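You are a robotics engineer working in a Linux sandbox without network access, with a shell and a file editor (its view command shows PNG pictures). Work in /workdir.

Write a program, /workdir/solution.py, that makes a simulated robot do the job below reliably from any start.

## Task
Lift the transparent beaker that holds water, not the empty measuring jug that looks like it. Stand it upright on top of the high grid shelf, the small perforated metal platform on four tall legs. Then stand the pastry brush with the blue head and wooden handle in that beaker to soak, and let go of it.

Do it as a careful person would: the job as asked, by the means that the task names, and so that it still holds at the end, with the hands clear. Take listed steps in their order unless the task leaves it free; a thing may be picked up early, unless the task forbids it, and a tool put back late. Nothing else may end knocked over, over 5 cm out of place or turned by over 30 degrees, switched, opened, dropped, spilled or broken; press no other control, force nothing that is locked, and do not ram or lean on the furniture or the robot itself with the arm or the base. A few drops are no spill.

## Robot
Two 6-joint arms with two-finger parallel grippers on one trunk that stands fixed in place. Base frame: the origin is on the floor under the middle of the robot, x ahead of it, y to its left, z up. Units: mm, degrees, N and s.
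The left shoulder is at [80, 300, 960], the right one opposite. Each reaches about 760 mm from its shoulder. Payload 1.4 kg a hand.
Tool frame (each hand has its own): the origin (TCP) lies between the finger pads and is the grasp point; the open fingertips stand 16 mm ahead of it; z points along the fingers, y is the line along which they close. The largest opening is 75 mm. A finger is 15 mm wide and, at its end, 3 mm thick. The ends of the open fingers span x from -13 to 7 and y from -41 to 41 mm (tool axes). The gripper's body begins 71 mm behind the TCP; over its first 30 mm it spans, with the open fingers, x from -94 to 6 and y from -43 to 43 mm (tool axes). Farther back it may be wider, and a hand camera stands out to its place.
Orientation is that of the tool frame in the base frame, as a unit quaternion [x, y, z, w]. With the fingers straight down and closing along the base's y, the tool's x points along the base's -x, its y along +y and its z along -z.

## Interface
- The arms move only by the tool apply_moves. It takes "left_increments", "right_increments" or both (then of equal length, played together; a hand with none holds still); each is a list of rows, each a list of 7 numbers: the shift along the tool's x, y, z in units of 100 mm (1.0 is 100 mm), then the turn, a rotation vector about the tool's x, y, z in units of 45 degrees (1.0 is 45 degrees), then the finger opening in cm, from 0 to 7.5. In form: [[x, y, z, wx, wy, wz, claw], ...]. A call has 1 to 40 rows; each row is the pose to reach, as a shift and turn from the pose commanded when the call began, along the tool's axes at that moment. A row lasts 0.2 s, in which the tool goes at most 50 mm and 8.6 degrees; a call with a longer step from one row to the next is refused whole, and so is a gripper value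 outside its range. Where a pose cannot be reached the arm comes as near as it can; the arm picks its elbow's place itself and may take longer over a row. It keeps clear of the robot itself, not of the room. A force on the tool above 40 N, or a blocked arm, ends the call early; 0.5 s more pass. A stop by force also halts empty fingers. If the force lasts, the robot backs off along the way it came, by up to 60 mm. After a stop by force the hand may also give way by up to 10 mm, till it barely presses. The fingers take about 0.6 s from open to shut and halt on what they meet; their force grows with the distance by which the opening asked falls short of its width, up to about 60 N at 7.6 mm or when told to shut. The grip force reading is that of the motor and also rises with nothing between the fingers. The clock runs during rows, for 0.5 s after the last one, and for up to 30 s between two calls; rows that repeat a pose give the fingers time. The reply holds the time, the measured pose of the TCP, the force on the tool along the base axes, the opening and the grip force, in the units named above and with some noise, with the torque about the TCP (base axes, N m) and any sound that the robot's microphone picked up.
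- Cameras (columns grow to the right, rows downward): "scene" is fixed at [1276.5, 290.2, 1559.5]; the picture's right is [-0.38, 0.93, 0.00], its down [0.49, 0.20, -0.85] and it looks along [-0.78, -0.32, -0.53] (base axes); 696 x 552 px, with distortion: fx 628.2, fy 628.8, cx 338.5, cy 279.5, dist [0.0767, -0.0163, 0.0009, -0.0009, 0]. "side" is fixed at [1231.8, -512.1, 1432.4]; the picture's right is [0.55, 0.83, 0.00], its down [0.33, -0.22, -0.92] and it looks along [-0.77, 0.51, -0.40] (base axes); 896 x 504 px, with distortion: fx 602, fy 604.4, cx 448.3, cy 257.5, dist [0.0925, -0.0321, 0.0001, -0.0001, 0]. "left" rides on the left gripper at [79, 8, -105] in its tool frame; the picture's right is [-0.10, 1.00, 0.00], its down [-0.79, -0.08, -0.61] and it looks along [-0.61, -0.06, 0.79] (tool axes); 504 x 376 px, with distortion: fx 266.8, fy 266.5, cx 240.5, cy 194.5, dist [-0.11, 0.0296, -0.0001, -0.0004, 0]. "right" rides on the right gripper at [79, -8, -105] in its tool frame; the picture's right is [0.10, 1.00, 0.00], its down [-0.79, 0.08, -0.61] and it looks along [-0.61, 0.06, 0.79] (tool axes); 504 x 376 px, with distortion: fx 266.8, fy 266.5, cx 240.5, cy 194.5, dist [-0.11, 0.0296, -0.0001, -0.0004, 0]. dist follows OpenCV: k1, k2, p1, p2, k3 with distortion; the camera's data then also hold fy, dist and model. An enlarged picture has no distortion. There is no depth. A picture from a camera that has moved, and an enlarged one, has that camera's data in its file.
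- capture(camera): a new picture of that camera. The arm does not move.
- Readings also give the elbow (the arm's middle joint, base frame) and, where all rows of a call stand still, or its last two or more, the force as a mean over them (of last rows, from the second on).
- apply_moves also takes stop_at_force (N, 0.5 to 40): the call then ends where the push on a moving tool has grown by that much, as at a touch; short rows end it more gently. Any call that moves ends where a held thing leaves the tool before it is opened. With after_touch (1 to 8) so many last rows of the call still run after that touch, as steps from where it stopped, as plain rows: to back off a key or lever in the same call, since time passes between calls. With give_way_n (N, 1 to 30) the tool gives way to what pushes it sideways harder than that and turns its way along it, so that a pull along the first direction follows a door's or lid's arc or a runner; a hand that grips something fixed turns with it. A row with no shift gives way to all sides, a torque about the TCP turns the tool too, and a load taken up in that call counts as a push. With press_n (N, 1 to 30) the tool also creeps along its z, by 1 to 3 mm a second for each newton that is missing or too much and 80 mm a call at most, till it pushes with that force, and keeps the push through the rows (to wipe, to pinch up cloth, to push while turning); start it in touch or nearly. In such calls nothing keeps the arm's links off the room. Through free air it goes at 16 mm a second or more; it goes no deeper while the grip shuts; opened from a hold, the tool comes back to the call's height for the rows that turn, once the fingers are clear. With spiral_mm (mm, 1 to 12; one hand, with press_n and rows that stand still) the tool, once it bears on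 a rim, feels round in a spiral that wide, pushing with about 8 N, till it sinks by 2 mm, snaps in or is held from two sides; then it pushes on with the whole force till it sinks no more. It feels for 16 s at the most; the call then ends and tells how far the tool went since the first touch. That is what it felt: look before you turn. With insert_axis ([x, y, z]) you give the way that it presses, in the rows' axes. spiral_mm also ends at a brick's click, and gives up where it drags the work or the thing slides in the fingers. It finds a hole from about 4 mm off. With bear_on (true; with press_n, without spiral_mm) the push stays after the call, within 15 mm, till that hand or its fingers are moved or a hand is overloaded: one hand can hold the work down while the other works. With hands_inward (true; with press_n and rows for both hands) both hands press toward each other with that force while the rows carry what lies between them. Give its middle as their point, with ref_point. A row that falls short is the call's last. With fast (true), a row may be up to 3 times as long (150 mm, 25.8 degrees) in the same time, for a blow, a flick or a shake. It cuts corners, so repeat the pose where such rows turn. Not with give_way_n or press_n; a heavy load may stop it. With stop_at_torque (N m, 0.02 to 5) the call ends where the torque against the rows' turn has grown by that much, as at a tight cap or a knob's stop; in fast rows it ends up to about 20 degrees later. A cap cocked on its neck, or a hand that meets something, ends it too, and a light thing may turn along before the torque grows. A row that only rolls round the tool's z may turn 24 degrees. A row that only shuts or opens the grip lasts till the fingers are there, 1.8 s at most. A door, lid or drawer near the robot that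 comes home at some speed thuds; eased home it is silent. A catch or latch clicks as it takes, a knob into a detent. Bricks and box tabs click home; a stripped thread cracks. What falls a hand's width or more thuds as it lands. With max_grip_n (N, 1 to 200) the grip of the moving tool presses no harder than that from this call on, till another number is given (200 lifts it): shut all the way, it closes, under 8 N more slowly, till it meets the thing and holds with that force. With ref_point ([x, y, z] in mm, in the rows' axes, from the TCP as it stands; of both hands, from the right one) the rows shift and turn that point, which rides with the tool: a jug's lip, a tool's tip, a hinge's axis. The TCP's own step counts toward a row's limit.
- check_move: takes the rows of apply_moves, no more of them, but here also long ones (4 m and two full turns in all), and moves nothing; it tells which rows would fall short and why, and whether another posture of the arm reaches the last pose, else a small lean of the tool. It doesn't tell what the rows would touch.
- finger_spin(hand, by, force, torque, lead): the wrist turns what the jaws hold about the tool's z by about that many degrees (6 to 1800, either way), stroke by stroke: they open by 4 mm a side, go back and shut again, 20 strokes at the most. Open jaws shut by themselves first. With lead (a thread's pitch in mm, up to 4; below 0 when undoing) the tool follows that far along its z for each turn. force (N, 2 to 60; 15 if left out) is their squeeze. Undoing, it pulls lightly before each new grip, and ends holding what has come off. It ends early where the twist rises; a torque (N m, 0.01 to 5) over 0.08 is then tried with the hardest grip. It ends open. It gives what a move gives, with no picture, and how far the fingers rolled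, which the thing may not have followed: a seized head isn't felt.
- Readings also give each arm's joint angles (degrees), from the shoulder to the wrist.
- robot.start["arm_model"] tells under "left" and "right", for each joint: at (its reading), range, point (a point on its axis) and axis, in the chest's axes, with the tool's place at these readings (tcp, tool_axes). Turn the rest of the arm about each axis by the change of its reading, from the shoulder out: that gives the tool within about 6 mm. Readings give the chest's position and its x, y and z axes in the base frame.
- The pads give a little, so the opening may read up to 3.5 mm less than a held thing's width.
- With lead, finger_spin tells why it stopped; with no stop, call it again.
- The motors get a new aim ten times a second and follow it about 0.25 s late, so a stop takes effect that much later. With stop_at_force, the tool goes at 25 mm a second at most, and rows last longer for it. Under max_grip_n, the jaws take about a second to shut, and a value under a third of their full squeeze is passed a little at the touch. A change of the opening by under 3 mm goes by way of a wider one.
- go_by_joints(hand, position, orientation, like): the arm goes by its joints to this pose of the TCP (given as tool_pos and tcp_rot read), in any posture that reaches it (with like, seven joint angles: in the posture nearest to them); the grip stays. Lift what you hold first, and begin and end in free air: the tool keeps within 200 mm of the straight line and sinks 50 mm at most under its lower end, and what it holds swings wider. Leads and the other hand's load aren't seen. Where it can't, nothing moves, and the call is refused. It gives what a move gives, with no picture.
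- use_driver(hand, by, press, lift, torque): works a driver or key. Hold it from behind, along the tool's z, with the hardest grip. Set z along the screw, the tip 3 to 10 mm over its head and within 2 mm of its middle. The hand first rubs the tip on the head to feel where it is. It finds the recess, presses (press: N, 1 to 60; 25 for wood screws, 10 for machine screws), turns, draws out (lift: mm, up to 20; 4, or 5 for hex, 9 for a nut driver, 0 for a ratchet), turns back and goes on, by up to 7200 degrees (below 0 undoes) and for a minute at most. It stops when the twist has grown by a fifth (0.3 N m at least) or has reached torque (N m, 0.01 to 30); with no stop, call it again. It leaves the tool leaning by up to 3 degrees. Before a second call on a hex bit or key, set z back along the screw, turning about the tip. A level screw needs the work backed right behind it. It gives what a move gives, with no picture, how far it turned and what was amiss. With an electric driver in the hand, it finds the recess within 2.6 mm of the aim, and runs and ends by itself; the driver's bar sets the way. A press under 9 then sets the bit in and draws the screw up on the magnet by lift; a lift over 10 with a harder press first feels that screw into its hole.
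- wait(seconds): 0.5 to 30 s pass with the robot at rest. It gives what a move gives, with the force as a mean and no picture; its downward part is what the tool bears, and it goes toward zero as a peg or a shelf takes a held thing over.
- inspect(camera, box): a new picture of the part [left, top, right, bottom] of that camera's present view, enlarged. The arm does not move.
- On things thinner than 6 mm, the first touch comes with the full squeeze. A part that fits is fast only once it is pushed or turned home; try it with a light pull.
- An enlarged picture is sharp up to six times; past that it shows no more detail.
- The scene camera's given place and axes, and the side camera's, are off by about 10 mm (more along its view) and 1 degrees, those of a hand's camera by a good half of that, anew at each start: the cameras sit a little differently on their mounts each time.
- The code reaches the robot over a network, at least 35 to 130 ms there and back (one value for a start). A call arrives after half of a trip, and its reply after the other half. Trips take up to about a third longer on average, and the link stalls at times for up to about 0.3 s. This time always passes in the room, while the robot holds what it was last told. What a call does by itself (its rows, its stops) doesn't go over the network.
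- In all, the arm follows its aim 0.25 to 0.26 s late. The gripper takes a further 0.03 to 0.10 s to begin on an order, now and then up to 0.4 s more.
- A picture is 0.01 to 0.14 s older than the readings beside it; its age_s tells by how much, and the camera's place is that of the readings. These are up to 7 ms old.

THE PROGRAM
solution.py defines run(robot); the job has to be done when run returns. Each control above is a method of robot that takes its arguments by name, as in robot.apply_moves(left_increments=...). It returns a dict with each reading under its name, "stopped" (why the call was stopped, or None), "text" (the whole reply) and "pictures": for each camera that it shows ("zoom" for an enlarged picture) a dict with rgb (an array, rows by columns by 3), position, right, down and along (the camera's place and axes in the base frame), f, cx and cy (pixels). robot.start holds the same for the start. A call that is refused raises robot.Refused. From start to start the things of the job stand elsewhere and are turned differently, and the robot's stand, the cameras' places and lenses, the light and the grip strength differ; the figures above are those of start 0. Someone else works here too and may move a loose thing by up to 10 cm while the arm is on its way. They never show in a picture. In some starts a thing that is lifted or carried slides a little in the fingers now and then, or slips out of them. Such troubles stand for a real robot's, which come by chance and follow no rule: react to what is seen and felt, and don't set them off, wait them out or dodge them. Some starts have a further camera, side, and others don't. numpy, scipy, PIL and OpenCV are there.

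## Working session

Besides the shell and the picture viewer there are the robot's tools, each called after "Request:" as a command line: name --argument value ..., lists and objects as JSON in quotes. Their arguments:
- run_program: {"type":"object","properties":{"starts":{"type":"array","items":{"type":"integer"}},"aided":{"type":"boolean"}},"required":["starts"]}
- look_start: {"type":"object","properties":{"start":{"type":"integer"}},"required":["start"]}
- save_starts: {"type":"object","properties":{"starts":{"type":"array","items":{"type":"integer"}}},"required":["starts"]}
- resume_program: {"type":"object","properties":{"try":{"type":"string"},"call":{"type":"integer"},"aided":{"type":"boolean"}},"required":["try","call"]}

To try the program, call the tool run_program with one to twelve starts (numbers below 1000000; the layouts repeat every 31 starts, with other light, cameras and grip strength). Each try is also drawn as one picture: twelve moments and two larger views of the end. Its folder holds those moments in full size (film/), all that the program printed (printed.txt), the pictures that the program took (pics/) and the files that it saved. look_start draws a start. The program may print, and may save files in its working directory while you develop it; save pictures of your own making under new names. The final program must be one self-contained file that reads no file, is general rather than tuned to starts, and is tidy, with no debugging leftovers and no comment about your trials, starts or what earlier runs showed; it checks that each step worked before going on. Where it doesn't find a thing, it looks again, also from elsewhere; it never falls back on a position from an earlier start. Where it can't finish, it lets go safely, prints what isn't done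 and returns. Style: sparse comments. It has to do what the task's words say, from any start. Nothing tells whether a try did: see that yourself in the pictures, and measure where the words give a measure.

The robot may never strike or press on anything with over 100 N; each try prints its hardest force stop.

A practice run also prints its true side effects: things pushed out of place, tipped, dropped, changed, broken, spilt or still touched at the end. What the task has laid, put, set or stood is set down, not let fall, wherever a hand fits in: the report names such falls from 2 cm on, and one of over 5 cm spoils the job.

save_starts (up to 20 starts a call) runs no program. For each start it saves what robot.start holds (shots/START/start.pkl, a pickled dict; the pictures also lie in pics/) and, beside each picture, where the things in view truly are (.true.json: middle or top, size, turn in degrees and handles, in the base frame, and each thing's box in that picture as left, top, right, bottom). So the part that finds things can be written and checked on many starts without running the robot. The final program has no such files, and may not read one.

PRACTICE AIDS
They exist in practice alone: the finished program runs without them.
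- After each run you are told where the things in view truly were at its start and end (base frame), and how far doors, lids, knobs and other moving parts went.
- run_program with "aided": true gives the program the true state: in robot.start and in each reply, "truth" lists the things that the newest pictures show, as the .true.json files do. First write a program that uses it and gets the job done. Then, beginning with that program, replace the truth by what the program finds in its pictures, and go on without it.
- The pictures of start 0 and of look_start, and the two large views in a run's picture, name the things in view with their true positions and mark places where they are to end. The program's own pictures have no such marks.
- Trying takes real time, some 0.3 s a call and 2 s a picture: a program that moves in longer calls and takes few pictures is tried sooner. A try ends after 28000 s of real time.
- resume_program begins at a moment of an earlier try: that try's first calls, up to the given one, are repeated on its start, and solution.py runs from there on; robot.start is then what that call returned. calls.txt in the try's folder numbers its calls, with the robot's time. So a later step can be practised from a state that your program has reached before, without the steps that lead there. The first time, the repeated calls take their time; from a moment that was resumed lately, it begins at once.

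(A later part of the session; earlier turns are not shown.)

```bash
cd /workdir && cat src/m_brush.py src/n_soak.py src/x_run.py
```

```text
# ---------------------------------------------------------------- grips on the brush, and poses for it

BRUSH_OPENING = 36.
NEAR_END = 150.  # a grip beyond this place on the handle stays above the beaker's rim
LEAN = 27.
WAIST = 122.  # the handle is narrowest here, so a pinch does not squeeze it along
SNUG = 25.  # the grip force for the brush


def brush_grips(places, pitches, leans, twists=(0,), lying=False):
    """Grips in the brush's frame; one with a twist turns the lying brush into line as the fingers shut."""
    place, way, pitch, lean, twist = combos(places, [0, 180], pitches, leans, twists)
    R, spot = spin([1., 0, 0], lean) @ tool_rot(way, pitch), np.outer(place, [1, 0, 0])
    if lying:
        corner = np.c_[np.clip(.7 * (90 - pitch) - 1, -8, 6), 0 * pitch, 0 * pitch + 16]
        p = spot + np.outer(np.abs(lean) / 7 - Brush.THICK / 2, UP) - apply(R, corner)
    else:
        p = spot - R @ [-3, 0, 5]
    turn = spin(UP, twist)
    return SimpleNamespace(p=p, R=R, at=spot + apply(turn, p - spot), turned=turn @ R, place=place, pitch=pitch,
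                           lean=lean, twist=twist, opening=BRUSH_OPENING + 4 + .6 * np.abs(twist))


def in_hand(p, R):
    """The brush in the frame of a tool that has this pose in the brush's own frame."""
    return Brush(np.zeros(3), np.eye(3)).seen_from(p, R)


def tool_for(held, p, R):
    """The tool's poses that give the held thing these poses."""
    R = R @ held.R.T
    return p - R @ held.p, R


def best_dip(scene, arm, held):
    """The pose, head down and leaning in the beaker, to which this hold can best bring the brush."""
    side, twist = combos(np.arange(0, 360, 15), np.arange(0, 360, 15))
    R = spin(UP, side) @ spin([0., 1, 0], LEAN - 90) @ spin([1., 0, 0], twist)
    low = np.abs(R[:, 2, 1]) * Brush.WIDE / 2 + np.abs(R[:, 2, 2]) * Brush.THICK / 2
    p = scene.beaker.p - 14 * heading(side) + np.outer(low + 6, UP)
    at, turn = tool_for(held, p, R)
    ease = np.zeros(len(p))
    for step in (0, 120 * UP, 50 * UP, -75 * turn[..., 2]):
        ok = ease > -np.inf
        ease[ok] = np.minimum(ease[ok], comfort(scene, arm, (at + step)[ok], turn[ok], BRUSH_OPENING, but=scene.brush))
    q = arm.solve(at + 120 * UP, turn)[0]
    ease -= np.maximum(50 - q[:, 2], 0) / 40 + np.abs(q[:, 4:]).sum(1) / 400
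    k = ease.argmax()
    return Brush(p[k], R[k]), ease[k]


def hands_apart(giver, held, taker, p, R):
    """The gap between the two hands for grips of the taker, given in the brush's frame, while each comes or goes."""
    def cloud(arm, p, R):
        tool = tool_balls(arm.hand, BRUSH_OPENING)
        tool = np.r_[tool, tool - [0, 0, 28, 0], tool - [0, 0, 56, 0]]
        return p[..., None, :] + tool[:, :3] @ inverse(R), tool[:, 3]

    (theirs, r0), (ours, r1) = cloud(giver, -held.p @ held.R, held.R.T), cloud(taker, p, R)
    gap = (cdist(ours.reshape(-1, 3), theirs) - r0).min(1).reshape(len(p), -1) - r1
    return np.minimum(gap.min(1), (Brush.distance(ours) - r1)[:, FINGERS:TOOL_BALLS].min(1))


def takers_grips(scene, arm):
    """Grips in free air with their merit: those that can dip the brush, or else some that leave its end free."""
    pitches, leans = np.arange(50, 126, 15), np.arange(0, 360, 90)
    grips = brush_grips([168, 182], pitches, leans)
    ease = np.repeat([best_dip(scene, arm, in_hand(p, R))[1] for p, R in zip(grips.p[::4], grips.R[::4])], 4)
    dips = ease.max() > -np.inf
    if not dips:
        grips, ease = brush_grips([85], pitches, leans), -3
    grips.dips = dips
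    grips.merit = ease - np.abs(grips.pitch - 90) / 100 - (grips.lean % 180 > 0) / 4 - (grips.place > 175) / 5
    return grips


def plan_handover(scene, giver, held, grips, over):
    """The taker's grip and a pose of the brush, about over that point, where the two hands can meet."""
    taker = scene.other(giver)
    merit = grips.merit + np.interp(hands_apart(giver, held, taker, grips.p, grips.R), [8, 9, 25], [-1e3, -1, 0])
    q = scene.rng.uniform([-45, -25, 48, -70, -68, -95], [45, 70, 125, 70, 68, 95], (40000, 6))
    q[:, 0] += bearing(over - BASE[taker.hand])
    p, R = fk(taker.hand, q)
    ok = (length((p - over)[:, :2]) < 260) & (p[:, 2] > over[2] + 70) & (p[:, 2] < over[2] + 380)
    q, p, R, best = q[ok], p[ok], R[ok], None
    for k in np.argsort(-merit)[:10]:
        if merit[k] < -100 or best and merit[k] < best.score:
            break
        turn = R @ grips.R[k].T
        tip = p - turn @ grips.p[k]
        pose, middle = tool_for(held, tip, turn), tip + turn @ [100, 0, 0]
        (own, free), ready = giver.solve(*pose), taker.solve(p - 55 * R[..., 2], R)
        free = np.min([free, ready[1], giver.solve(pose[0] - 55 * pose[1][..., 2], pose[1])[1], own[:, 2] - 35], 0)
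        score = merit[k] + np.minimum(free - 14, 0) / 12 - length(middle - over - 170 * UP) / 200
        score -= np.maximum(scene.shelf.p[0] - 30 - middle[:, 0], 0) / 80  # stay well over the table
        some = [j for j in np.argsort(np.where(free > 3, -score, np.inf))[:60] if free[j] > 3]
        for j in some:
            if best and score[j] < best.score:
                break
            (ours, r0), (theirs, r1) = balls(giver.hand, own[j], 20.), balls(taker.hand, np.array([q[j], ready[0][j]]), 20.)
            apart = cdist(ours, theirs.reshape(-1, 3)).reshape(len(r0), 2, -1).min(1) - r0[:, None] - r1
            apart[:TOOL_BALLS, :TOOL_BALLS] = np.inf
            room = min(scene.gaps(giver, own[j], 20., held, scene.brush, True).min(), apart.min(),
                       scene.gaps(taker, np.array([q[j], ready[0][j]]), BRUSH_OPENING, None, scene.brush, True).min())
            if room > 30:
                best = SimpleNamespace(score=score[j], p=grips.p[k], R=grips.R[k], brush=Brush(tip[j], turn[j]))
    return best


def lift_step(arm, p, height):
    return height * (UP + .3 * heading(bearing(BASE[arm.hand] - p)))


def ranked_picks(scene):
    """The grips that can be taken on the lying brush, the best first."""
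    brush, picks = scene.brush, []
    for twist in (0, -15, 15, -30, 30, -45, 45):
        grips = brush_grips([75, 90, 105, WAIST, 160, 180], np.r_[42:60:3, 60:121:10], np.arange(-18, 19, 6), [twist], True)
        merit = -(grips.lean / 6.5) ** 2 - (twist / 26) ** 2 - np.maximum(55 - grips.pitch, 0) / 12
        merit -= np.abs(grips.place - WAIST) / 80 + np.maximum(WAIST - grips.place, 0) / 40
        p, R, opening = brush.at(grips.at), brush.R @ grips.turned, grips.opening[0]
        spot = np.outer(grips.place, [1, 0, 0])[:, None]
        swept = brush.at(spot + (Brush.BALLS[:, :3] - spot) @ spin(UP, twist).T)
        has_room = (scene.from_fixtures(swept).min(1) > 3) | (twist == 0)
        for arm in scene.arms:
            q, free = arm.solve(p, R)
            free = np.min([free] + [arm.solve(p + lift_step(arm, brush.p, up), R)[1] + 2 for up in (35, 60)], 0)
            ok = np.flatnonzero((free > 0) & has_room)
            P, radii = balls(arm.hand, q[ok], opening)
            gap = np.minimum(scene.gaps(arm, q[ok], opening, None, brush, True), brush.away(P) - radii + 3)
            gap[:, TOOL_BALLS:] -= 16
            palm = gap[:, FINGERS:].min(1)
            score = merit[ok] + np.minimum(palm - 14, 0) / 8 + np.minimum(free[ok] - 12, 0) / 7
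            fits = (palm > 4) & (gap[:, :FINGERS].min(1) > -8)
            grips.score = np.zeros(len(p))
            grips.score[ok] = score
            picks += rows(grips, ok[fits], arm=arm)
    return sorted(picks, key=lambda pick: -pick.score)


def plan_pick(scene):
    """The best grip from which the brush can get into the beaker, directly or by way of the other hand."""
    picks, takes = ranked_picks(scene), {arm: takers_grips(scene, arm) for arm in scene.arms}
    ends = [pick for pick in picks if pick.place > NEAR_END and takes[pick.arm].dips][:60]
    direct = [(pick.score + best_dip(scene, pick.arm, in_hand(pick.p, pick.R))[1], pick) for pick in ends]
    score, best = max([(-np.inf, None)] + direct, key=lambda entry: entry[0])
    for dips in (True, False) if score < -3.5 else ():
        useful = [pick for pick in picks if takes[scene.other(pick.arm)].dips == dips == (pick.place < NEAR_END)]
        for pick in useful[:8]:
            grips, over = takes[scene.other(pick.arm)], scene.brush.at(Brush.MIDDLE)
            if pick.score - 2 > score and plan_handover(scene, pick.arm, in_hand(pick.p, pick.R), grips, over):
                return pick
    return best


def plan_laying(scene, arm, near):
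    """A pose of the hand that lays the brush on the table near that point, as flat as its hold allows."""
    turn, tilt, flip, x, y = combos(np.arange(0, 360, 15), [0, 12, 25, 40], np.arange(0, 360, 90), [0, 40], [-70, 0, 70])
    R = spin(UP, turn) @ spin([0., 1, 0], -tilt) @ spin([1., 0, 0], flip)
    body, p = Brush.BALLS[:, :3] @ inverse(R), near + np.c_[x, y, 0 * x] - R @ Brush.MIDDLE
    p[:, 2] = scene.table() + 7 - body[..., 2].min(1)
    ease = np.where(scene.from_fixtures(p[:, None] + body).min(1) > 6, -tilt / 10 - np.hypot(x, y) / 100, -np.inf)
    p, R = tool_for(arm.held, p, R)
    ease += np.min([comfort(scene, arm, p + up * UP, R, BRUSH_OPENING) for up in (12, 60)], 0)
    if ease.max() == -np.inf:
        raise Trouble('there is no place to lay the brush down')
    return p[ease.argmax()], R[ease.argmax()]


# ---------------------------------------------------------------- moving the brush

def ratings(match, views, thing):
    return np.array([match(view, thing.p[None], thing.R[None])[0] for view in views])


def find_brush(scene):
    def search(views):
        return search_brush(views, spots[np.abs(scene.from_fixtures(spots)) < 6])

    scene.brush, spots = None, ground(scene, 4, shelf=True)
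    scene.brush = find(scene, search, brush_match, scene.brush_spot, steep=(35, 85))
    if scene.brush is None:
        raise Trouble('the brush was not found')
    scene.brush_spot = scene.brush.at(Brush.MIDDLE)


def sight_brush(scene, arm, brush, shift, turn, pivot):
    """The brush as the camera of the hand that goes for it sees it."""
    view = scene.look(arm)

    def rate(p, R):
        return brush_match(view, p, R, 1.5)

    seen = refine(rate, brush, shift, turn, pivot, brush.R)
    scene.note('sightb', [view], brush, seen)
    if seen.rated(rate) < .3:
        raise Trouble('the brush is no longer where it was seen')
    return seen


def draw_back(arm, way):
    arm.grip(max(arm.claw, BRUSH_OPENING))
    p, R = arm.pose()
    arm.line(p + way, R, .3)


def pick_up(scene, pick):
    arm = pick.arm

    def pose(height):
        return scene.brush.at(pick.at) + lift_step(arm, scene.brush.p, height), scene.brush.R @ pick.turned

    def check():
        scene.brush = sight_brush(scene, arm, scene.brush, [1.5, 3, 1], [0, 0, 1.5], [pick.place, 0, 0])

    park(scene, scene.other(arm))
    arm.grip(pick.opening)
    above = pose(60)
    scene.travel(arm, arm.solve(*above)[0])
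    try:
        check()
        arm.line(*pose(14), .4)
        arm.settle(*pose(14), 1.5)
        check()
        p, R = pose(0)
        arm.settle(p + 12 * UP, R)
        arm.line(p - 10 * UP, R, .12)
        arm.ease(p, R)
        scene.note('down')
        arm.grip(0., SNUG)
        scene.note('shut')
        if not 5 < arm.opening < Brush.width(pick.place) + 5:
            arm.grip(pick.opening)
            raise Trouble('the fingers did not get the brush')
        arm.held, scene.brush = in_hand(pick.p, pick.R), None
    finally:
        arm.line(*above, .3)


def watch(scene, arm, count=1, also=np.zeros((0, 3))):
    """Lets the other hand's camera tell how the brush sits in this hand, from so many good views."""
    brush, views = arm.held.carried(*arm.pose()), []
    for _ in range(count + 2):
        view = scene.view_from(scene.other(arm), np.r_[brush.at(Brush.MARKS), also], (220, 420), (5, 70), views)
        if view is None or arm.opening < EMPTY:
            break
        views.append(view)
        seen = search_held(views, arm.held.carried(*arm.pose()), *arm.pose())
        scene.note('sightb', views, brush, seen)
        evidence = ratings(brush_match, views, seen)
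        if (evidence > .7).sum() >= count:
            arm.held = seen.seen_from(*arm.pose())
            return views
        if evidence.max() > .5:
            brush = seen
    raise Trouble('the brush was not seen well in the hand')


def hand_over(scene, giver):
    taker = scene.other(giver)
    watch(scene, giver)
    plan = plan_handover(scene, giver, giver.held, takers_grips(scene, taker), scene.brush_spot)
    if plan is None:
        raise Trouble('the hands cannot meet')
    scene.note('handover', plan)

    def pose(back):
        brush = giver.held.carried(*giver.pose())
        return brush.at(plan.p - back * plan.R[:, 2]), brush.R @ plan.R

    def check():
        seen = sight_brush(scene, taker, giver.held.carried(*giver.pose()), [1.5, 4, 4], [0, 2, 2], plan.p)
        giver.held = seen.seen_from(*giver.pose())
        if hands_apart(giver, giver.held, taker, plan.p[None], plan.R[None])[0] < 2:
            raise Trouble('the brush has slid, and the hands would touch')

    park(scene, taker)
    scene.travel(giver, giver.solve(*tool_for(giver.held, plan.brush.p, plan.brush.R))[0])
    taker.grip(BRUSH_OPENING)
    scene.travel(taker, taker.solve(*pose(55))[0])
    check()
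    leaver = taker
    try:
        taker.line(*pose(20), .3)
        taker.settle(*pose(20), 2.)
        check()
        taker.line(*pose(0), .2)
        taker.settle(*pose(0), 1.5)
        taker.grip(0., SNUG)
        scene.note('taken')
        if not 4 < taker.opening < 30:
            raise Trouble('the other hand did not get the brush')
        leaver, taker.held, giver.held = giver, in_hand(plan.p, plan.R), None
    finally:
        draw_back(leaver, -55 * leaver.pose()[1][:, 2])


def can_dip(scene, arm):
    return (-arm.held.p @ arm.held.R)[0] > NEAR_END - 10 and best_dip(scene, arm, arm.held)[1] > -np.inf


def confirm_beaker(scene, views):
    """Whether the beaker still stands about where it was seen; if not, it is looked for again."""
    def rate(p, R):
        return sum(beaker_match(view, p, R) for view in views)

    beaker = refine(rate, scene.beaker, [4, 4, 2], [0, 0, 2])
    scene.note('confirm', ratings(beaker_match, views, beaker), beaker)
    if ratings(beaker_match, views, beaker).max() < .4:
        find_beaker(scene, beaker.p)
        return False
    scene.beaker = beaker
    return True


def dip(scene, arm):
    """Lowers the brush head first to the beaker's bottom and lets it lean on the rim."""
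    other, goal, tip = scene.other(arm), best_dip(scene, arm, arm.held)[0], scene.beaker.p
    p, R = tool_for(arm.held, goal.p, goal.R)
    park(scene, other)
    scene.travel(arm, arm.solve(p + 120 * UP, R)[0])
    if not confirm_beaker(scene, watch(scene, arm, 2, scene.beaker.at(Beaker.MARKS))):
        raise Trouble('the beaker was no longer where it had been seen')
    goal.p += scene.beaker.p - tip
    p, R = tool_for(arm.held, goal.p, goal.R)
    if comfort(scene, arm, p + np.outer([0, 50, 120], UP), np.array([R] * 3), BRUSH_OPENING).min() == -np.inf:
        raise Trouble('the brush has slid too far for this posture')
    park(scene, other)
    for height in (120, 30):
        arm.line(p + height * UP, R, .3)
        arm.settle(p + height * UP, R, 2.)
    arm.line(p - 3 * UP, R, .15)
    scene.note('dipped', goal)
    arm.held, scene.brush = None, goal
    draw_back(arm, -75 * R[:, 2])


def soaks(scene):
    """Whether the brush is seen to stand in the beaker, with its head at the bottom."""
    targets, views = np.r_[scene.beaker.at(Beaker.MARKS), scene.beaker.at(ring(70, 190, np.arange(0, 360, 90)))], []
    scene.brush = scene.brush or Brush(scene.beaker.p, spin([0., 1, 0], -90))
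    for arm in scene.arms * 2:
        view = scene.view_from(arm, targets, (240, 420), (10, 60), views)
        views += [view] if view else []
        if view and len(views) > 1:
            brush = search_standing(views, scene.beaker)
            scene.note('final', views, scene.brush, brush)
            tip = brush.p - scene.beaker.p
            if np.sort(ratings(brush_match, views, brush))[-2] > .45 and length(tip[:2]) < 50 and tip[2] < 22:
                scene.brush = brush
                return confirm_beaker(scene, views) or on_shelf(scene)
    return False


def lay_down(scene, arm):
    p, R = plan_laying(scene, arm, scene.brush_spot)
    park(scene, scene.other(arm))
    scene.travel(arm, arm.solve(p + 60 * UP, R)[0])
    arm.line(p - 2 * UP, R, .2)
    arm.held = None
    draw_back(arm, 60 * UP)


def soak_brush(scene):
    failures, dipped = 0, False
    for turn in range(16):
        for arm in scene.arms:
            arm.held = arm.held if arm.opening >= EMPTY else None
        arm = next((arm for arm in scene.arms if arm.held), None)
        if arm is None:
            if not on_shelf(scene):
                shelve_beaker(scene)
            if dipped and soaks(scene):
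                return
            if turn >= 12:
                break
            find_brush(scene)
            scene.note('foundb')
            pick, failures, dipped = plan_pick(scene), 0, False
            if pick is None:
                raise Trouble('the brush is out of reach')
            scene.note('pick', pick)
        try:
            if arm is None:
                pick_up(scene, pick)
            elif failures >= 3 or turn >= 14 or not on_shelf(scene):
                lay_down(scene, arm)
            elif can_dip(scene, arm):
                dipped = True
                dip(scene, arm)
            else:
                hand_over(scene, arm)
        except Trouble as trouble:
            print(trouble)
            failures += 1
    raise Trouble('the brush could not be stood in the beaker')


# ---------------------------------------------------------------- the job

def retire(scene):
    """Lays the brush down if it is still held, and takes the hands away."""
    for arm in scene.arms:
        try:
            if arm.held and arm.opening >= EMPTY:
                lay_down(scene, arm)
            park(scene, arm)
        except Trouble as trouble:
            print(trouble)


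def run(robot):
    scene, undone = Scene(robot), ['standing the beaker on the shelf', 'standing the brush in the beaker']
    try:
        find_shelf(scene)
        for arm in scene.arms[::-1]:
            learn_arm(scene, arm)
            park(scene, arm)
        scene.note('surveyed')
        shelve_beaker(scene, scene.views)
        undone.pop(0)
        soak_brush(scene)
        print('Done: the brush soaks in the beaker on the shelf.')
    except Trouble as trouble:
        print(f'Not done: {" and ".join(undone)}, because {trouble}.')
    finally:
        retire(scene)
```

```bash
cd /workdir && cat src/b_vis.py src/g_match.py tmp/dev_common.py tmp/test_all.py
```

```text
# ---------------------------------------------------------------- pictures

PITCH, SHELF_HOLES, SHELF_HALF = 12.7, 12, 76.
SHELF_RISE, PLATE_THICK = 168., 13.


class View:
    """A picture with its camera: R holds right, down and along as columns."""

    def __init__(self, pic):
        self.rgb = np.ascontiguousarray(pic['rgb'])
        self.p = np.array(pic['position'], float)
        u, _, vt = np.linalg.svd(np.column_stack([pic['right'], pic['down'], pic['along']]))
        self.R = u @ vt
        self.f = np.array([pic['f'], pic.get('fy', pic['f'])], float)
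        self.c = np.array([pic['cx'], pic['cy']], float)
        self.dist = np.array(pic.get('dist', np.zeros(5)), float)
        self.size = np.array(self.rgb.shape[1::-1])
        self.gray = cv2.cvtColor(self.rgb, cv2.COLOR_RGB2GRAY).astype(np.float32)

    def pixel(self, d):
        z = np.maximum(d[..., 2], 1e-3)
        x, y = np.clip(d[..., 0] / z, -3, 3), np.clip(d[..., 1] / z, -3, 3)
        k1, k2, p1, p2, _ = self.dist
        r = np.minimum(x * x + y * y, 2.)
        g = 1 + k1 * r + k2 * r * r
        return np.stack([x * g + 2 * p1 * x * y + p2 * (r + 2 * x * x),
                         y * g + p1 * (r + 2 * y * y) + 2 * p2 * x * y], -1) * self.f + self.c

    def project(self, P):
        return self.pixel((np.asarray(P, float) - self.p) @ self.R)

    def normal(self, uv):
        n = (np.asarray(uv, float).reshape(-1, 1, 2) - self.c) / self.f
        return cv2.undistortPointsIter(n, np.eye(3), self.dist, None, None, (3, 20, 1e-6)).reshape(-1, 2)

    def rays(self, uv):
        n = self.normal(uv)
        return unit(np.c_[n, np.ones(len(n))] @ self.R.T)

    def on_level(self, uv, z):
        d = self.rays(uv)
        return self.p + d * ((z - self.p[2]) / np.minimum(d[:, 2:], -1e-3))

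    def holds(self, uv, margin=0):
        return ((uv >= margin) & (uv <= self.size - 1 - margin)).all(-1)


def sample(img, uv):
    flat = np.ascontiguousarray(uv.reshape(-1, 2), np.float32)
    flat = np.resize(flat, (-(-len(flat) // 4096), 4096, 2))
    out = cv2.remap(img, flat, None, cv2.INTER_LINEAR, borderMode=cv2.BORDER_REPLICATE)
    return out.reshape((-1,) + img.shape[2:])[:uv.size // 2].reshape(uv.shape[:-1] + img.shape[2:])


def peak(profile, offsets):
    """Place and height of each row's maximum, between the samples."""
    k = np.clip(profile.argmax(1), 1, len(offsets) - 2)
    a, b, c = (profile[np.arange(len(k)), k + i] for i in (-1, 0, 1))
    shift = np.clip((a - c) / np.minimum(2 * (a - 2 * b + c), -1e-9), -1, 1)
    return offsets[k] + shift * (offsets[1] - offsets[0]), b


def find_holes(view, size, dark):
    img = cv2.GaussianBlur(cv2.resize(view.rgb, None, fx=2, fy=2, interpolation=cv2.INTER_CUBIC), (0, 0), 1)
    if dark:
        img = cv2.cvtColor(img, cv2.COLOR_RGB2GRAY)
        kernel = cv2.getStructuringElement(cv2.MORPH_ELLIPSE, (size, size))
        ground = cv2.morphologyEx(img, cv2.MORPH_CLOSE, kernel).astype(np.float32)
        d = (ground - img) / (ground + 10) / 2
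    else:
        ground = cv2.medianBlur(img, size).astype(np.float32)
        d = length(img - ground) / (length(ground) + 20)
    top = cv2.dilate(d, np.ones((size // 2 | 1, size // 2 | 1)))
    _, _, st, mid = cv2.connectedComponentsWithStats(((d > .06) & (d > .5 * top)).astype(np.uint8))
    ok = (st[:, 4] >= size * size / 60) & (st[:, 4] < size * size) & (st[:, 4] > .3 * st[:, 2] * st[:, 3])
    return (mid[ok] + .5) / 2 - .5


class Grid:
    """A level patch of perforation: its axes and one point of it in the camera's frame."""

    def __init__(self, view, cells, seen, flat):
        A = np.linalg.lstsq(np.c_[cells, np.ones(len(cells))], flat, rcond=None)[0]
        quarter = np.round(np.arctan2(A[0, 1] - A[1, 0], A[0, 0] + A[1, 1]) / (np.pi / 2))
        cells = np.round(cells @ spin(UP, 90 * quarter)[:2, :2].T).astype(int)
        cells -= cells.min(0)
        n = SHELF_HOLES
        count = np.zeros(cells.max(0) + 2 * n + 1)
        count[tuple((cells + n).T)] = 1
        count = ndimage.uniform_filter(count, n, mode='constant') * n * n
        second, best = np.sort(count.ravel())[-2:]
        self.whole = best > 100 and best - second > 3.5 and best > .88 * len(cells)
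        if self.whole:
            cells = cells - (np.array(np.unravel_index(count.argmax(), count.shape)) - n - .5)
            keep = np.abs(cells).max(1) < n / 2
            cells, seen, flat = cells[keep], seen[keep], flat[keep]
        else:
            cells = cells - np.round(cells.mean(0))
        self.points = X = np.c_[cells * PITCH, np.zeros(len(cells))]
        height = PITCH / np.sqrt(abs(np.linalg.det(A[:2])))

        def misfit(v):
            d = (X + v[3:]) @ (rotv(v[:3]) @ view.R)
            return ((d[:, :2] / d[:, 2:] - seen) * view.f).ravel()

        fit = least_squares(misfit, np.r_[0, 0, 0, (flat * height - X[:, :2]).mean(0), -height],
                            loss='cauchy', f_scale=.3, x_scale=[.01] * 3 + [3] * 3)
        self.axes = (rotv(fit.x[:3]) @ view.R).T
        self.spot = self.axes @ fit.x[3:]
        self.rms = np.sqrt(np.mean(fit.fun ** 2))
        self.doubt = np.degrees(np.sqrt(np.diag(np.linalg.pinv(fit.jac.T @ fit.jac))[:3])) * self.rms


def find_grids(view, size=17, dark=True, least=45):
    uv = find_holes(view, size, dark)
    if len(uv) >= least:
        uv = uv[view.rays(uv)[:, 2] < -.12]
    if len(uv) < least:
        return []
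    d, seen = view.rays(uv), view.normal(uv)
    flat = d[:, :2] / -d[:, 2:]
    tree, used, grids = cKDTree(flat), np.zeros(len(uv), bool), []
    seed = np.array([(i, j) for i in (-1, 0, 1) for j in (-1, 0, 1)], float)
    near = tree.query(flat, 7)[1]
    for i in np.argsort(d[:, 2]):
        if used[i]:
            continue
        steps = flat[near[i, 1:]] - flat[i]
        a, across = steps[0], steps[0, ::-1] * [-1, 1]
        b = steps[np.argmin(length(steps - across))]
        miss, members = tree.query(flat[i] + seed @ np.array([a, b]))
        if length(b - across) > .6 * length(a) or miss.max() > .22 * length(a) or used[members].any():
            continue
        cells = seed
        for _ in range(14):
            H = cv2.findHomography(seen[members], cells)[0]
            if H is None:
                break
            exact = cv2.perspectiveTransform(seen[None], H)[0]
            whole = np.round(exact)
            fits = (length(exact - whole) < .14) & ~used
            fits[fits] = cKDTree(cells).query(whole[fits], p=np.inf)[0] <= 2
            grew = fits.sum() > len(members)
            if fits.sum() >= 9:
                cells, members = whole[fits], np.flatnonzero(fits)
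            if not grew:
                break
        inner = cKDTree(cells).query_ball_point(cells, 1.5, return_length=True) >= 4
        cells, members = cells[inner], members[inner]
        if len(members) >= least:
            used[members] = True
            grids.append(Grid(view, cells, seen[members], flat[members]))
    return grids


# Outline of the fully open left gripper in its tool frame; the right one is its mirror image.
FINGER_OUT = np.array([[6, 41.3, 10], [6, 42.7, 2], [6, 44.2, -6], [6, 46.2, -14], [6, 49.5, -22],
                       [6, 52.9, -30], [6, 56.3, -38]])
FINGER_IN = np.array([[-10, 38.3, 13], [-16, 38.7, 8], [-22, 38.9, 2], [-28, 39.4, -4], [-34, 39.9, -10],
                      [-42, 40.5, -19]])


def fit_mount(view, hand):
    """How far a hand's camera, placed in the tool frame, sits off, from where it sees the open fingers."""
    def both(one, slide):
        return np.r_[one, one * [1, -1, 1], slide] * [1, 1 if hand == 'left' else -1, 1]

    P = both(np.r_[FINGER_OUT, FINGER_IN, [[6, 39.5, 15.6]]], [[6, y, -63.8] for y in (24, 18, 12)])
    out = both(np.r_[[[0, 1, 0]] * 7, [[0, -1, 0]] * 6, [[.79, 0, .61]]], [[0, 0, 1]] * 3)
    along = unit(both(np.r_[np.gradient(FINGER_OUT, axis=0), np.gradient(FINGER_IN, axis=0), [[0, 1, 0]]],
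                      [[0, 1, 0]] * 3))
    warm = np.sqrt(np.maximum(view.rgb.astype(np.float32) @ np.float32([.6, .6, -.7]), 1))
    uv = view.project(P)
    n = unit(view.project(P + .1 * along) - uv)[:, ::-1] * [1, -1]
    n *= np.sign(dot(n, view.project(P + .1 * out) - uv))[:, None]
    shifts = np.mgrid[-13:13.1:1, -13:13.1:1, -27:27.1:2].reshape(3, -1).T @ view.R.T
    uv, soft = view.project(P - shifts[:, None]), cv2.GaussianBlur(warm, (0, 0), 1.2)
    x = shifts[np.tanh((sample(soft, uv + 2 * n) - sample(soft, uv - 2 * n)) / 1.5).sum(1).argmax()]
    soft = cv2.GaussianBlur(warm, (0, 0), .8)
    for reach in (5, 4, 3):
        t, uv = np.arange(-reach, reach + .1, .5), view.project(P - x)
        line = uv[:, None] + n[:, None] * t[:, None]
        d, height = peak(sample(soft, line + .7 * n[:, None]) - sample(soft, line - .7 * n[:, None]), t)
        fit = least_squares(lambda x: (dot(view.project(P - x) - uv, n) - d) * (height > .15), x,
                            loss='cauchy', f_scale=reach / 4)
        x = fit.x
    return x, np.mean((np.abs(fit.fun) < 1.5) & (height > .15))



# ---------------------------------------------------------------- telling things in pictures

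def prepare(view, hand, lens):
    """Adds the maps that the matching reads: the run of lines, log brightness and tints, and what the hand hides."""
    img = cv2.GaussianBlur(np.log(view.rgb.astype(np.float32) + 15), (0, 0), .7)
    fine = img - cv2.GaussianBlur(img, (0, 0), 4)
    gx, gy = cv2.Sobel(fine, -1, 1, 0) / 8, cv2.Sobel(fine, -1, 0, 1) / 8
    tensor = cv2.GaussianBlur(np.dstack([dot(gx, gx) - dot(gy, gy), 2 * dot(gx, gy), dot(gx, gx) + dot(gy, gy)]),
                              (0, 0), 1.1)
    norm = .65 * tensor[..., 2] + .45 * cv2.GaussianBlur(tensor[..., 2], (0, 0), 3.5)
    view.run = tensor[..., :2] / (norm + 3 * np.percentile(norm, 15) + 1e-4)[..., None]
    red = img[..., 0] - img[..., 1]
    view.bright, view.blue, view.wood = img.mean(-1), img[..., 2] - img[..., :2].max(-1), np.minimum(red, 1.2 - 2 * red)
    view.free = np.ones(view.bright.shape, np.float32)
    tool = tool_balls(hand, view.opening)[:FINGERS]
    corners = tool[:, None, :3] + tool[:, None, 3:] * np.r_[np.eye(3), -np.eye(3)]
    for finger in lens.project(corners).reshape(2, -1, 2):
        cv2.fillConvexPoly(view.free, cv2.convexHull(finger.astype(np.int32)), 0)
    view.free[int(lens.project([6, 0, -60])[1]):] = 0
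    view.free[[0, -1]] = view.free[:, [0, -1]] = 0


def line_match(view, p, R, points, ways):
    """Per placing of a thing: how well lines of the picture run along its curves, and the share in sight."""
    P = p[:, None] + points @ inverse(R)
    uv = view.project(P)
    t = unit(view.project(P + .5 * ways @ inverse(R)) - uv)
    run, seen = sample(view.run, uv), sample(view.free, uv)
    score = run[..., 0] * (t[..., 1] ** 2 - t[..., 0] ** 2) - run[..., 1] * 2 * t[..., 0] * t[..., 1]
    return np.array([(score * seen).mean(1), seen.mean(1)])


def circle_match(view, p, R, radius, height, gap=0):
    turns = np.arange(gap + 2.5, 360 - gap, 5)
    return line_match(view, p, R, ring(radius, height, turns), heading(turns + 90))


def side_match(view, p, R):
    eye = apply(inverse(R), view.p - p)
    flare = (Beaker.RIM - Beaker.FOOT) / Beaker.HEIGHT
    half = np.degrees(np.arccos(np.clip((Beaker.FOOT + flare * eye[:, 2]) / length(eye[:, :2]), -1, 1)))
    side, height = combos([-1, 1], np.arange(8, 105, 6))
    out = heading(bearing(eye)[:, None] + side * half[:, None])
    return line_match(view, p, R, out * (Beaker.wall(height) - 1)[:, None] + height[:, None] * UP, UP + flare * out)


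def handle_match(view, p, R, blur=2.):
    """The same for the black handle, by the contrast across its outline."""
    axis = np.array([-Beaker.HANDLE, 0, 0])
    eye = apply(inverse(R), view.p - p) - axis
    side, height = combos([-1, 1], np.linspace(24, 98, 8))
    side, height = np.r_[side, [-.4, .4] * 2], np.r_[height, 18, 18, 104, 104]
    end = np.r_[[0] * 16, -1, -1, 1, 1][:, None]
    centre = axis + height[:, None] * UP
    ray = unit(centre - axis - eye[:, None])
    across = unit(np.cross(ray, UP))
    upward = np.cross(across, ray)
    edge = centre + Beaker.ROD * (side[:, None] * across + .6 * end * np.abs(ray[..., 2:]) * upward)
    out = np.where(end, end * upward, side[:, None] * across)
    uv = view.project(p[:, None] + np.stack([edge + blur * out, edge - blur * out, edge - 7 * out]) @ inverse(R))
    outer, inner, core = sample(view.bright, uv)
    seen = sample(view.free, uv[0])
    score = np.tanh((outer - np.maximum(inner, (inner + core) / 2)) / .3)
    return np.array([(score * seen).mean(1), seen.mean(1)])


def beaker_match(view, p, R, blur=2.5):
    """Evidence for beakers so placed: near 0 where they would be out of sight, below 0 where they are missing."""
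    grip = np.array([-Beaker.HANDLE, 0, 60])
    line = grip + unit(apply(inverse(R), view.p - p) - grip)[:, None] * np.arange(30, 130, 16)[:, None]
    behind = (from_post(line, 0 * UP, Beaker.RIM, Beaker.HEIGHT) < 3).any(1)
    parts = [(np.where(behind, .5, 1), .4, handle_match(view, p, R, blur)),
             (1.5, .25, circle_match(view, p, R, 54.5, 108.5, 25)), (.6, .25, side_match(view, p, R))]
    return sum(weight * (score - chance * seen) for weight, chance, (score, seen) in parts)


def shows_water(views, beaker):
    """Whether a level line stands out in the lower part of the beaker."""
    p, R = beaker.p[None], beaker.R[None]
    score, seen = np.transpose([sum(circle_match(view, p, R, Beaker.wall(z) - 2, z)[:, 0] for view in views)
                                for z in range(10, 68, 2)])
    score = score / (seen + .2)
    return (score[3:-3] - (score[:-6] + score[6:]) / 2).max() > .08


def brush_match(view, p, R, blur=2.):
    """Evidence for brushes so placed, from the outlines of the blue head and the reddish handle."""
    eye, (along, across, _) = apply(inverse(R), view.p - p)[:, None], np.eye(3)

    def facing(way, places, middle):
        side, place = combos([-1, 1], places)
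        centres = middle + place[:, None] * way
        return centres, side[:, None] * unit(np.cross(way, centres - eye))

    def contrast(tint, edge, out):
        uv = view.project(p[:, None] + np.stack([edge + blur * out, edge - blur * out, edge - 5 * out]) @ inverse(R))
        outer, inner, core = sample(tint, uv)
        return (inner + core) / 2 - outer, core, sample(view.free, uv[0])

    half, total = np.array([Brush.HEAD, Brush.WIDE, Brush.THICK]) / 2, 0
    for way, places, weight in ((along, np.linspace(-24, 24, 6), .7), (across, np.linspace(-12, 12, 4), .6)):
        centres, out = facing(way, places, half * along)
        step, core, seen = contrast(view.blue, centres + half * np.tanh(6 * out) * (1 - way), out)
        total += weight * ((np.tanh(np.minimum(step / .25, (core + .03) / .08).clip(0)) - .3) * seen).mean(1)
    centres, out = facing(along, np.linspace(66, 196, 16), 0)
    half = np.outer(Brush.width(centres[:, 0]), across) / 2 + 4.5 * UP
    edge = centres + half * unit(half * out)
    step, core, seen = contrast(view.wood, edge, out)
    total += .8 * ((np.tanh(np.minimum(step, core - .08) / .06) - .3) * seen).mean(1)
    total += .8 * (line_match(view, p, R, edge, along[None])[0] - .2 * seen.mean(1))
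    return total * np.minimum(450 / length(eye[:, 0]), 1)


def refine(rate, thing, shift, turn, pivot=(0., 0., 0.), axes=np.eye(3)):
    """The best rated pose near the thing's own; shift and turn tell how far that may be off, about the pivot."""
    rng, spread, pivot = np.random.default_rng(0), np.r_[shift, turn], thing.at(pivot)

    def posed(x):
        R = rotv(np.radians(x[..., 3:] * spread[3:]) @ axes.T)
        return pivot + x[..., :3] * spread[:3] @ axes.T + R @ (thing.p - pivot), R @ thing.R

    x, scatter = np.zeros(6), np.eye(6) * 1.3
    for count in (900, 400, 300, 300, 200, 200):
        tries = x + rng.normal(size=(count, 6)) @ scatter
        best = tries[np.argsort(.018 * dot(tries, tries) - rate(*posed(tries)))[:16]]
        x, scatter = best.mean(0), np.linalg.cholesky(1.5 * np.cov(best.T) + .1 * scatter.T @ scatter).T
    return type(thing)(*posed(x))


def distinct(points, scores, apart, count):
    """Indices of the best scores whose points lie apart."""
    order, kept = np.argsort(-scores), []
    while len(order) and len(kept) < count:
        kept.append(order[0])
        order = order[length(points[order] - points[order[0]]) > apart]
    return kept


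def search_beaker(views, feet):
    """The likeliest beaker whose handle stands over one of these points."""
    def rate(p, R):
        return sum(beaker_match(view, p, R) for view in views)

    votes = np.zeros(len(feet))
    for view in views:
        uv = view.project(feet[:, None] + np.outer([35, 60, 85], UP))
        some = sample(view.bright, uv).max(1) < np.percentile(view.bright[view.free > 0], 55)
        some &= sample(view.free, uv).mean(1) > .5
        if some.any():
            score, seen = handle_match(view, feet[some] + [Beaker.HANDLE, 0, 0], np.eye(3)[None], 4.)
            votes[some] += np.maximum(score - .4 * seen, 0)
    R = np.tile(spin(UP, np.arange(0, 360, 3)), (10, 1, 1))
    p = np.repeat(feet[distinct(feet, votes, 12, 10)], 120, 0) + Beaker.HANDLE * R[..., 0]
    found = [refine(rate, Beaker(p[k], R[k]), [3, 3, 1], [0, 0, 3]) for k in distinct(p, rate(p, R), 12, 3)]
    return max(found, key=lambda beaker: beaker.rated(rate))


def best_brush(views, p, R, odds, shift, turn, pivot=Brush.MIDDLE, axes=np.eye(3)):
    """Refines the likeliest of these poses and returns the best."""
    def rate(p, R, blur=2.):
        return sum(brush_match(view, p, R, blur) for view in views)

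    likeliest = distinct(np.c_[p, p + Brush.LONG * R[..., 0]], rate(p, R, 3.5) + odds, 20, 4)
    found = [refine(rate, Brush(p[k], R[k]), shift, turn, pivot, R[k] @ axes) for k in likeliest]
    return found[np.argmax([brush.rated(rate) for brush in found] + (odds + 0 * p[:, 0])[likeliest])]


def search_brush(views, spots):
    """The likeliest brush that lies with its head on one of these points."""
    spots, votes = spots + Brush.THICK / 2 * UP, np.zeros(len(spots))
    for view in views:
        uv = view.project(spots[:, None, None] + np.array([ring(r, 0, np.arange(0, 360, 45)) for r in (13, 42)]))
        inner, outer = (np.clip(sample(view.blue, uv) / .1, 0, 1) * sample(view.free, uv)).mean(2).T
        votes += np.maximum(inner - outer, 0) * np.minimum(450 / length(spots - view.p), 1)
    R = np.tile(spin(UP, np.arange(0, 360, 3)), (30, 1, 1))
    p = np.repeat(spots[distinct(spots, votes, 10, 30)], 120, 0) - Brush.HEAD / 2 * R[..., 0]
    return best_brush(views, p, R, 0, [5, 3, 2], [0, 2, 2])


def search_held(views, brush, p, R):
    """The brush in a hand that has this pose; between the pads it may have slid and turned."""
    turn, slide = combos(np.arange(-60, 61, 3), np.arange(-40, 41, 5))
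    turned = spin(R[:, 1], turn)
    tips = p + apply(turned, brush.p - p + np.outer(slide, brush.R[:, 0]))
    side = unit(np.cross(brush.R[:, 0], R[:, 1]))
    axes = brush.R.T @ np.c_[brush.R[:, 0], np.cross(side, brush.R[:, 0]), side]
    return best_brush(views, tips, turned @ brush.R, -np.abs(turn) / 100 - np.abs(slide) / 150, [4, 3, 5], [12, 3, 1.5],
                      (p - brush.p) @ brush.R, axes)


def search_standing(views, beaker):
    """The likeliest brush that leans head down in the beaker."""
    side, back, across, twist = combos(np.arange(0, 360, 8), np.arange(-32, 9, 10), [-15, 0, 15], [0, 45, 90, 135])
    tips = back[:, None] * heading(side) + across[:, None] * heading(side + 90) + 8 * UP
    way = ring(Beaker.RIM - 9, Beaker.HEIGHT, side) - tips
    R = spin(UP, bearing(way)) @ spin([0., 1, 0], angle(way, UP) - 90) @ spin([1., 0, 0], twist)
    return best_brush(views, beaker.p + tips, R, 0, [4, 4, 4], [15, 2.5, 2.5])

import pickle, time
np.set_printoptions(suppress=True,linewidth=220,precision=1)
def truth_of(r): return {t['name']: t for t in r['truth']}
def true_beaker(T):
    b=T['transparent beaker']; c=np.array(b['centre'])+13*heading(b['yaw']); c[2]=b['foot_top_z'][0]
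    return Beaker(c,spin(UP,b['yaw']))
def true_brush(T):
    r=T['pastry brush']; e=heading(r['yaw'])
    return Brush(np.array(r['centre'])+103*e-.5*UP,spin(UP,r['yaw']+180))
def dump(scene,**more):
    pickle.dump(dict(views=[dict(rgb=v.rgb,position=v.p,right=v.R[:,0],down=v.R[:,1],along=v.R[:,2],f=v.f[0],fy=v.f[1],cx=v.c[0],cy=v.c[1],dist=v.dist,hand=v.arm.hand,read=v.read,opening=v.opening,tool=v.arm.true(v.read,v.arm.errors,v.load),tag=getattr(v,'tag',''),T=getattr(v,'T',None)) for v in scene.views],
        shelf=(scene.shelf.p,scene.shelf.R) if scene.shelf else None,plate=scene.plate,errors=[a.errors for a in scene.arms],**more),open('views.pkl','wb'))
def truths(sc):
    if 'truth' not in sc.robot.start: return False
    for cam in ('scene','side'):
        if cam in sc.robot.start['pictures']: sc.T.update(truth_of(sc.robot.capture(camera=cam)))
    return True
def brush_err(sc,b):
    r=sc.T['pastry brush']; c=np.array(r['centre'])+sc.off; e=unit(np.array(r['handles'][0])-np.array(r['centre']))
    return 'err %s axis %.0f'%(((b.at([103,0,0])-c)@b.R).round(0),angle(e,b.R[:,0]))
def note(sc,tag,*a):
    if tag=='surveyed':
        if sc.T: sc.off=sc.shelf.p-sc.T['high grid shelf']['top']
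        print('off',sc.off,len(sc.views)); return
    if tag=='plan':
        grip,stand=a; print('plan',grip.arm.hand,grip.opening,grip.p,'pitch',round(np.degrees(np.arcsin(-grip.R[2,2]))),round(grip.merit,1),round(grip.score,1),stand.p,round(bearing(stand.R[:,0]))); return
    if tag=='sight':
        v,b,rate,h,s=a; v.tag='sight'; old=sc.beaker or v.arm.held.carried(*v.arm.pose()); print('    sight ev %.2f handle %.2f/%.2f'%(b.rated(rate),h,s),'moved',b.p-old.p,'tilt %.0f'%angle(b.R[:,2],UP)); return
    if tag=='pick':
        k=a[0]; print('pick',k.arm.hand,'place',k.place,'pitch',k.pitch,'lean',k.lean,'twist',k.twist,'score %.1f'%k.score); return
    if tag=='handover':
        k=a[0]; print('handover',k.p,'z',k.R[:,2],'y',k.R[:,1],'at',k.brush.at([100,0,0]),'score %.1f'%k.score); return
    aided=truths(sc) if tag in ('sightb','found','foundb','dipped','final','hover','down') else False
    if tag=='confirm': print('    confirm',a[0].round(2).tolist(),a[1].p-sc.beaker.p); return
    if tag in('sightb','final'):
        vs,old,b=a
        for v in vs: v.tag=tag; v.T=dict(sc.T,old=(old.p,old.R),seen=(b.p,b.R),beaker_seen=(sc.beaker.p,sc.beaker.R))
        print('    #%d %s %s'%(len(sc.views)-1,v.arm.hand,tag),ratings(brush_match,vs,b).round(2).tolist(),'moved',(b.at([103,0,0])-old.at([103,0,0]))@old.R,np.degrees(logm(old.R.T@b.R)).round(),brush_err(sc,b) if aided else '',b.p-sc.beaker.p if tag=='final' else ''); return
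    print('   ',tag,end=' ')
    if tag=='found': print('seen',sc.beaker.at([0,0,4])-sc.off,round(bearing(sc.beaker.R[:,0])),'views',len(sc.views),end=' ')
    if tag in ('found','hover') and aided: b=sc.T['transparent beaker']; print('true',sc.T.get('beaker',{}).get('top'),b['yaw'],b['tilt'],end=' ')
    if tag=='foundb':
        print(sc.brush.at([103,0,0])-sc.off,round(bearing(sc.brush.R[:,0])),'views',len(sc.views),brush_err(sc,sc.brush) if aided else '',end=' ')
        for v in sc.views[-2:]: v.tag='foundb'; v.T=dict(sc.T,seen=(sc.brush.p,sc.brush.R))
    if tag in ('dipped','final') and aided: r=sc.T['pastry brush']; print(r['centre'],r['foot_top_z'],r['tilt'],end=' ')
    if tag=='dipped' and aided: print(brush_err(sc,a[0]),end=' ')
    if tag=='down':
        arm=min(sc.arms,key=lambda arm:arm.pose()[0][2]); p,R=arm.pose()
        print(np.sort((p+np.array([[x,s*arm.opening/2,16] for x in(6,-11) for s in(-1,1)])@R.T)[:,2]-sc.table()),'q',arm.read.round(),'trim',arm.trim,end=' ')
    for arm in sc.arms:
        if arm.claw==0 and arm.opening>1: print(' open',arm.hand,arm.opening,end='')
    print(flush=True)
Scene.note=note
_init=Scene.__init__
def init(sc,robot):
    global SC
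    _init(sc,robot); SC=sc; sc.T=truth_of(robot.start) if 'truth' in robot.start else {}; sc.T0=dict(sc.T); sc.off=np.zeros(3)
Scene.__init__=init
class Spy:
    def __init__(s,robot): s.robot=robot
    def __getattr__(s,n): return getattr(s.robot,n)
    def apply_moves(s,**k):
        r=s.robot.apply_moves(**k); s.r=r
        return r
_send=Arm.send
def send(arm,aims,**o):
    arm.robot.r=None; old=arm.aim
    try: _send(arm,aims,**o)
    except Trouble:
        r=arm.robot.r
        if r: print('   !! t=%.0f'%r['time'],' | '.join(l for l in r['text'].split('\n') if 'out of reach' in l)[:200],'from',old,'to',aims[-1],len(aims),'read',arm.read,'F',arm.force,'other',SC.other(arm).read)
        raise
Arm.send=send
_run=run
def run(robot):
    try: _run(Spy(robot))
    finally: dump(SC,T=SC.T0,off=SC.off)
```

```bash
cd /workdir && ls runs/030 && grep -n '!!' -r runs/030/*/printed.txt runs/029*/*/printed.txt runs/028/*/printed.txt 2>/dev/null | cut -c1-520 | head -40; ls runs | tail -12
```

```text
028_start25
028_start8
028_start9
029_start16
030_start16
030_start2
030_start21
030_start23
030_start25
030_start26
030_start29
030_start30ls: cannot access 'runs/030': No such file or directory
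```

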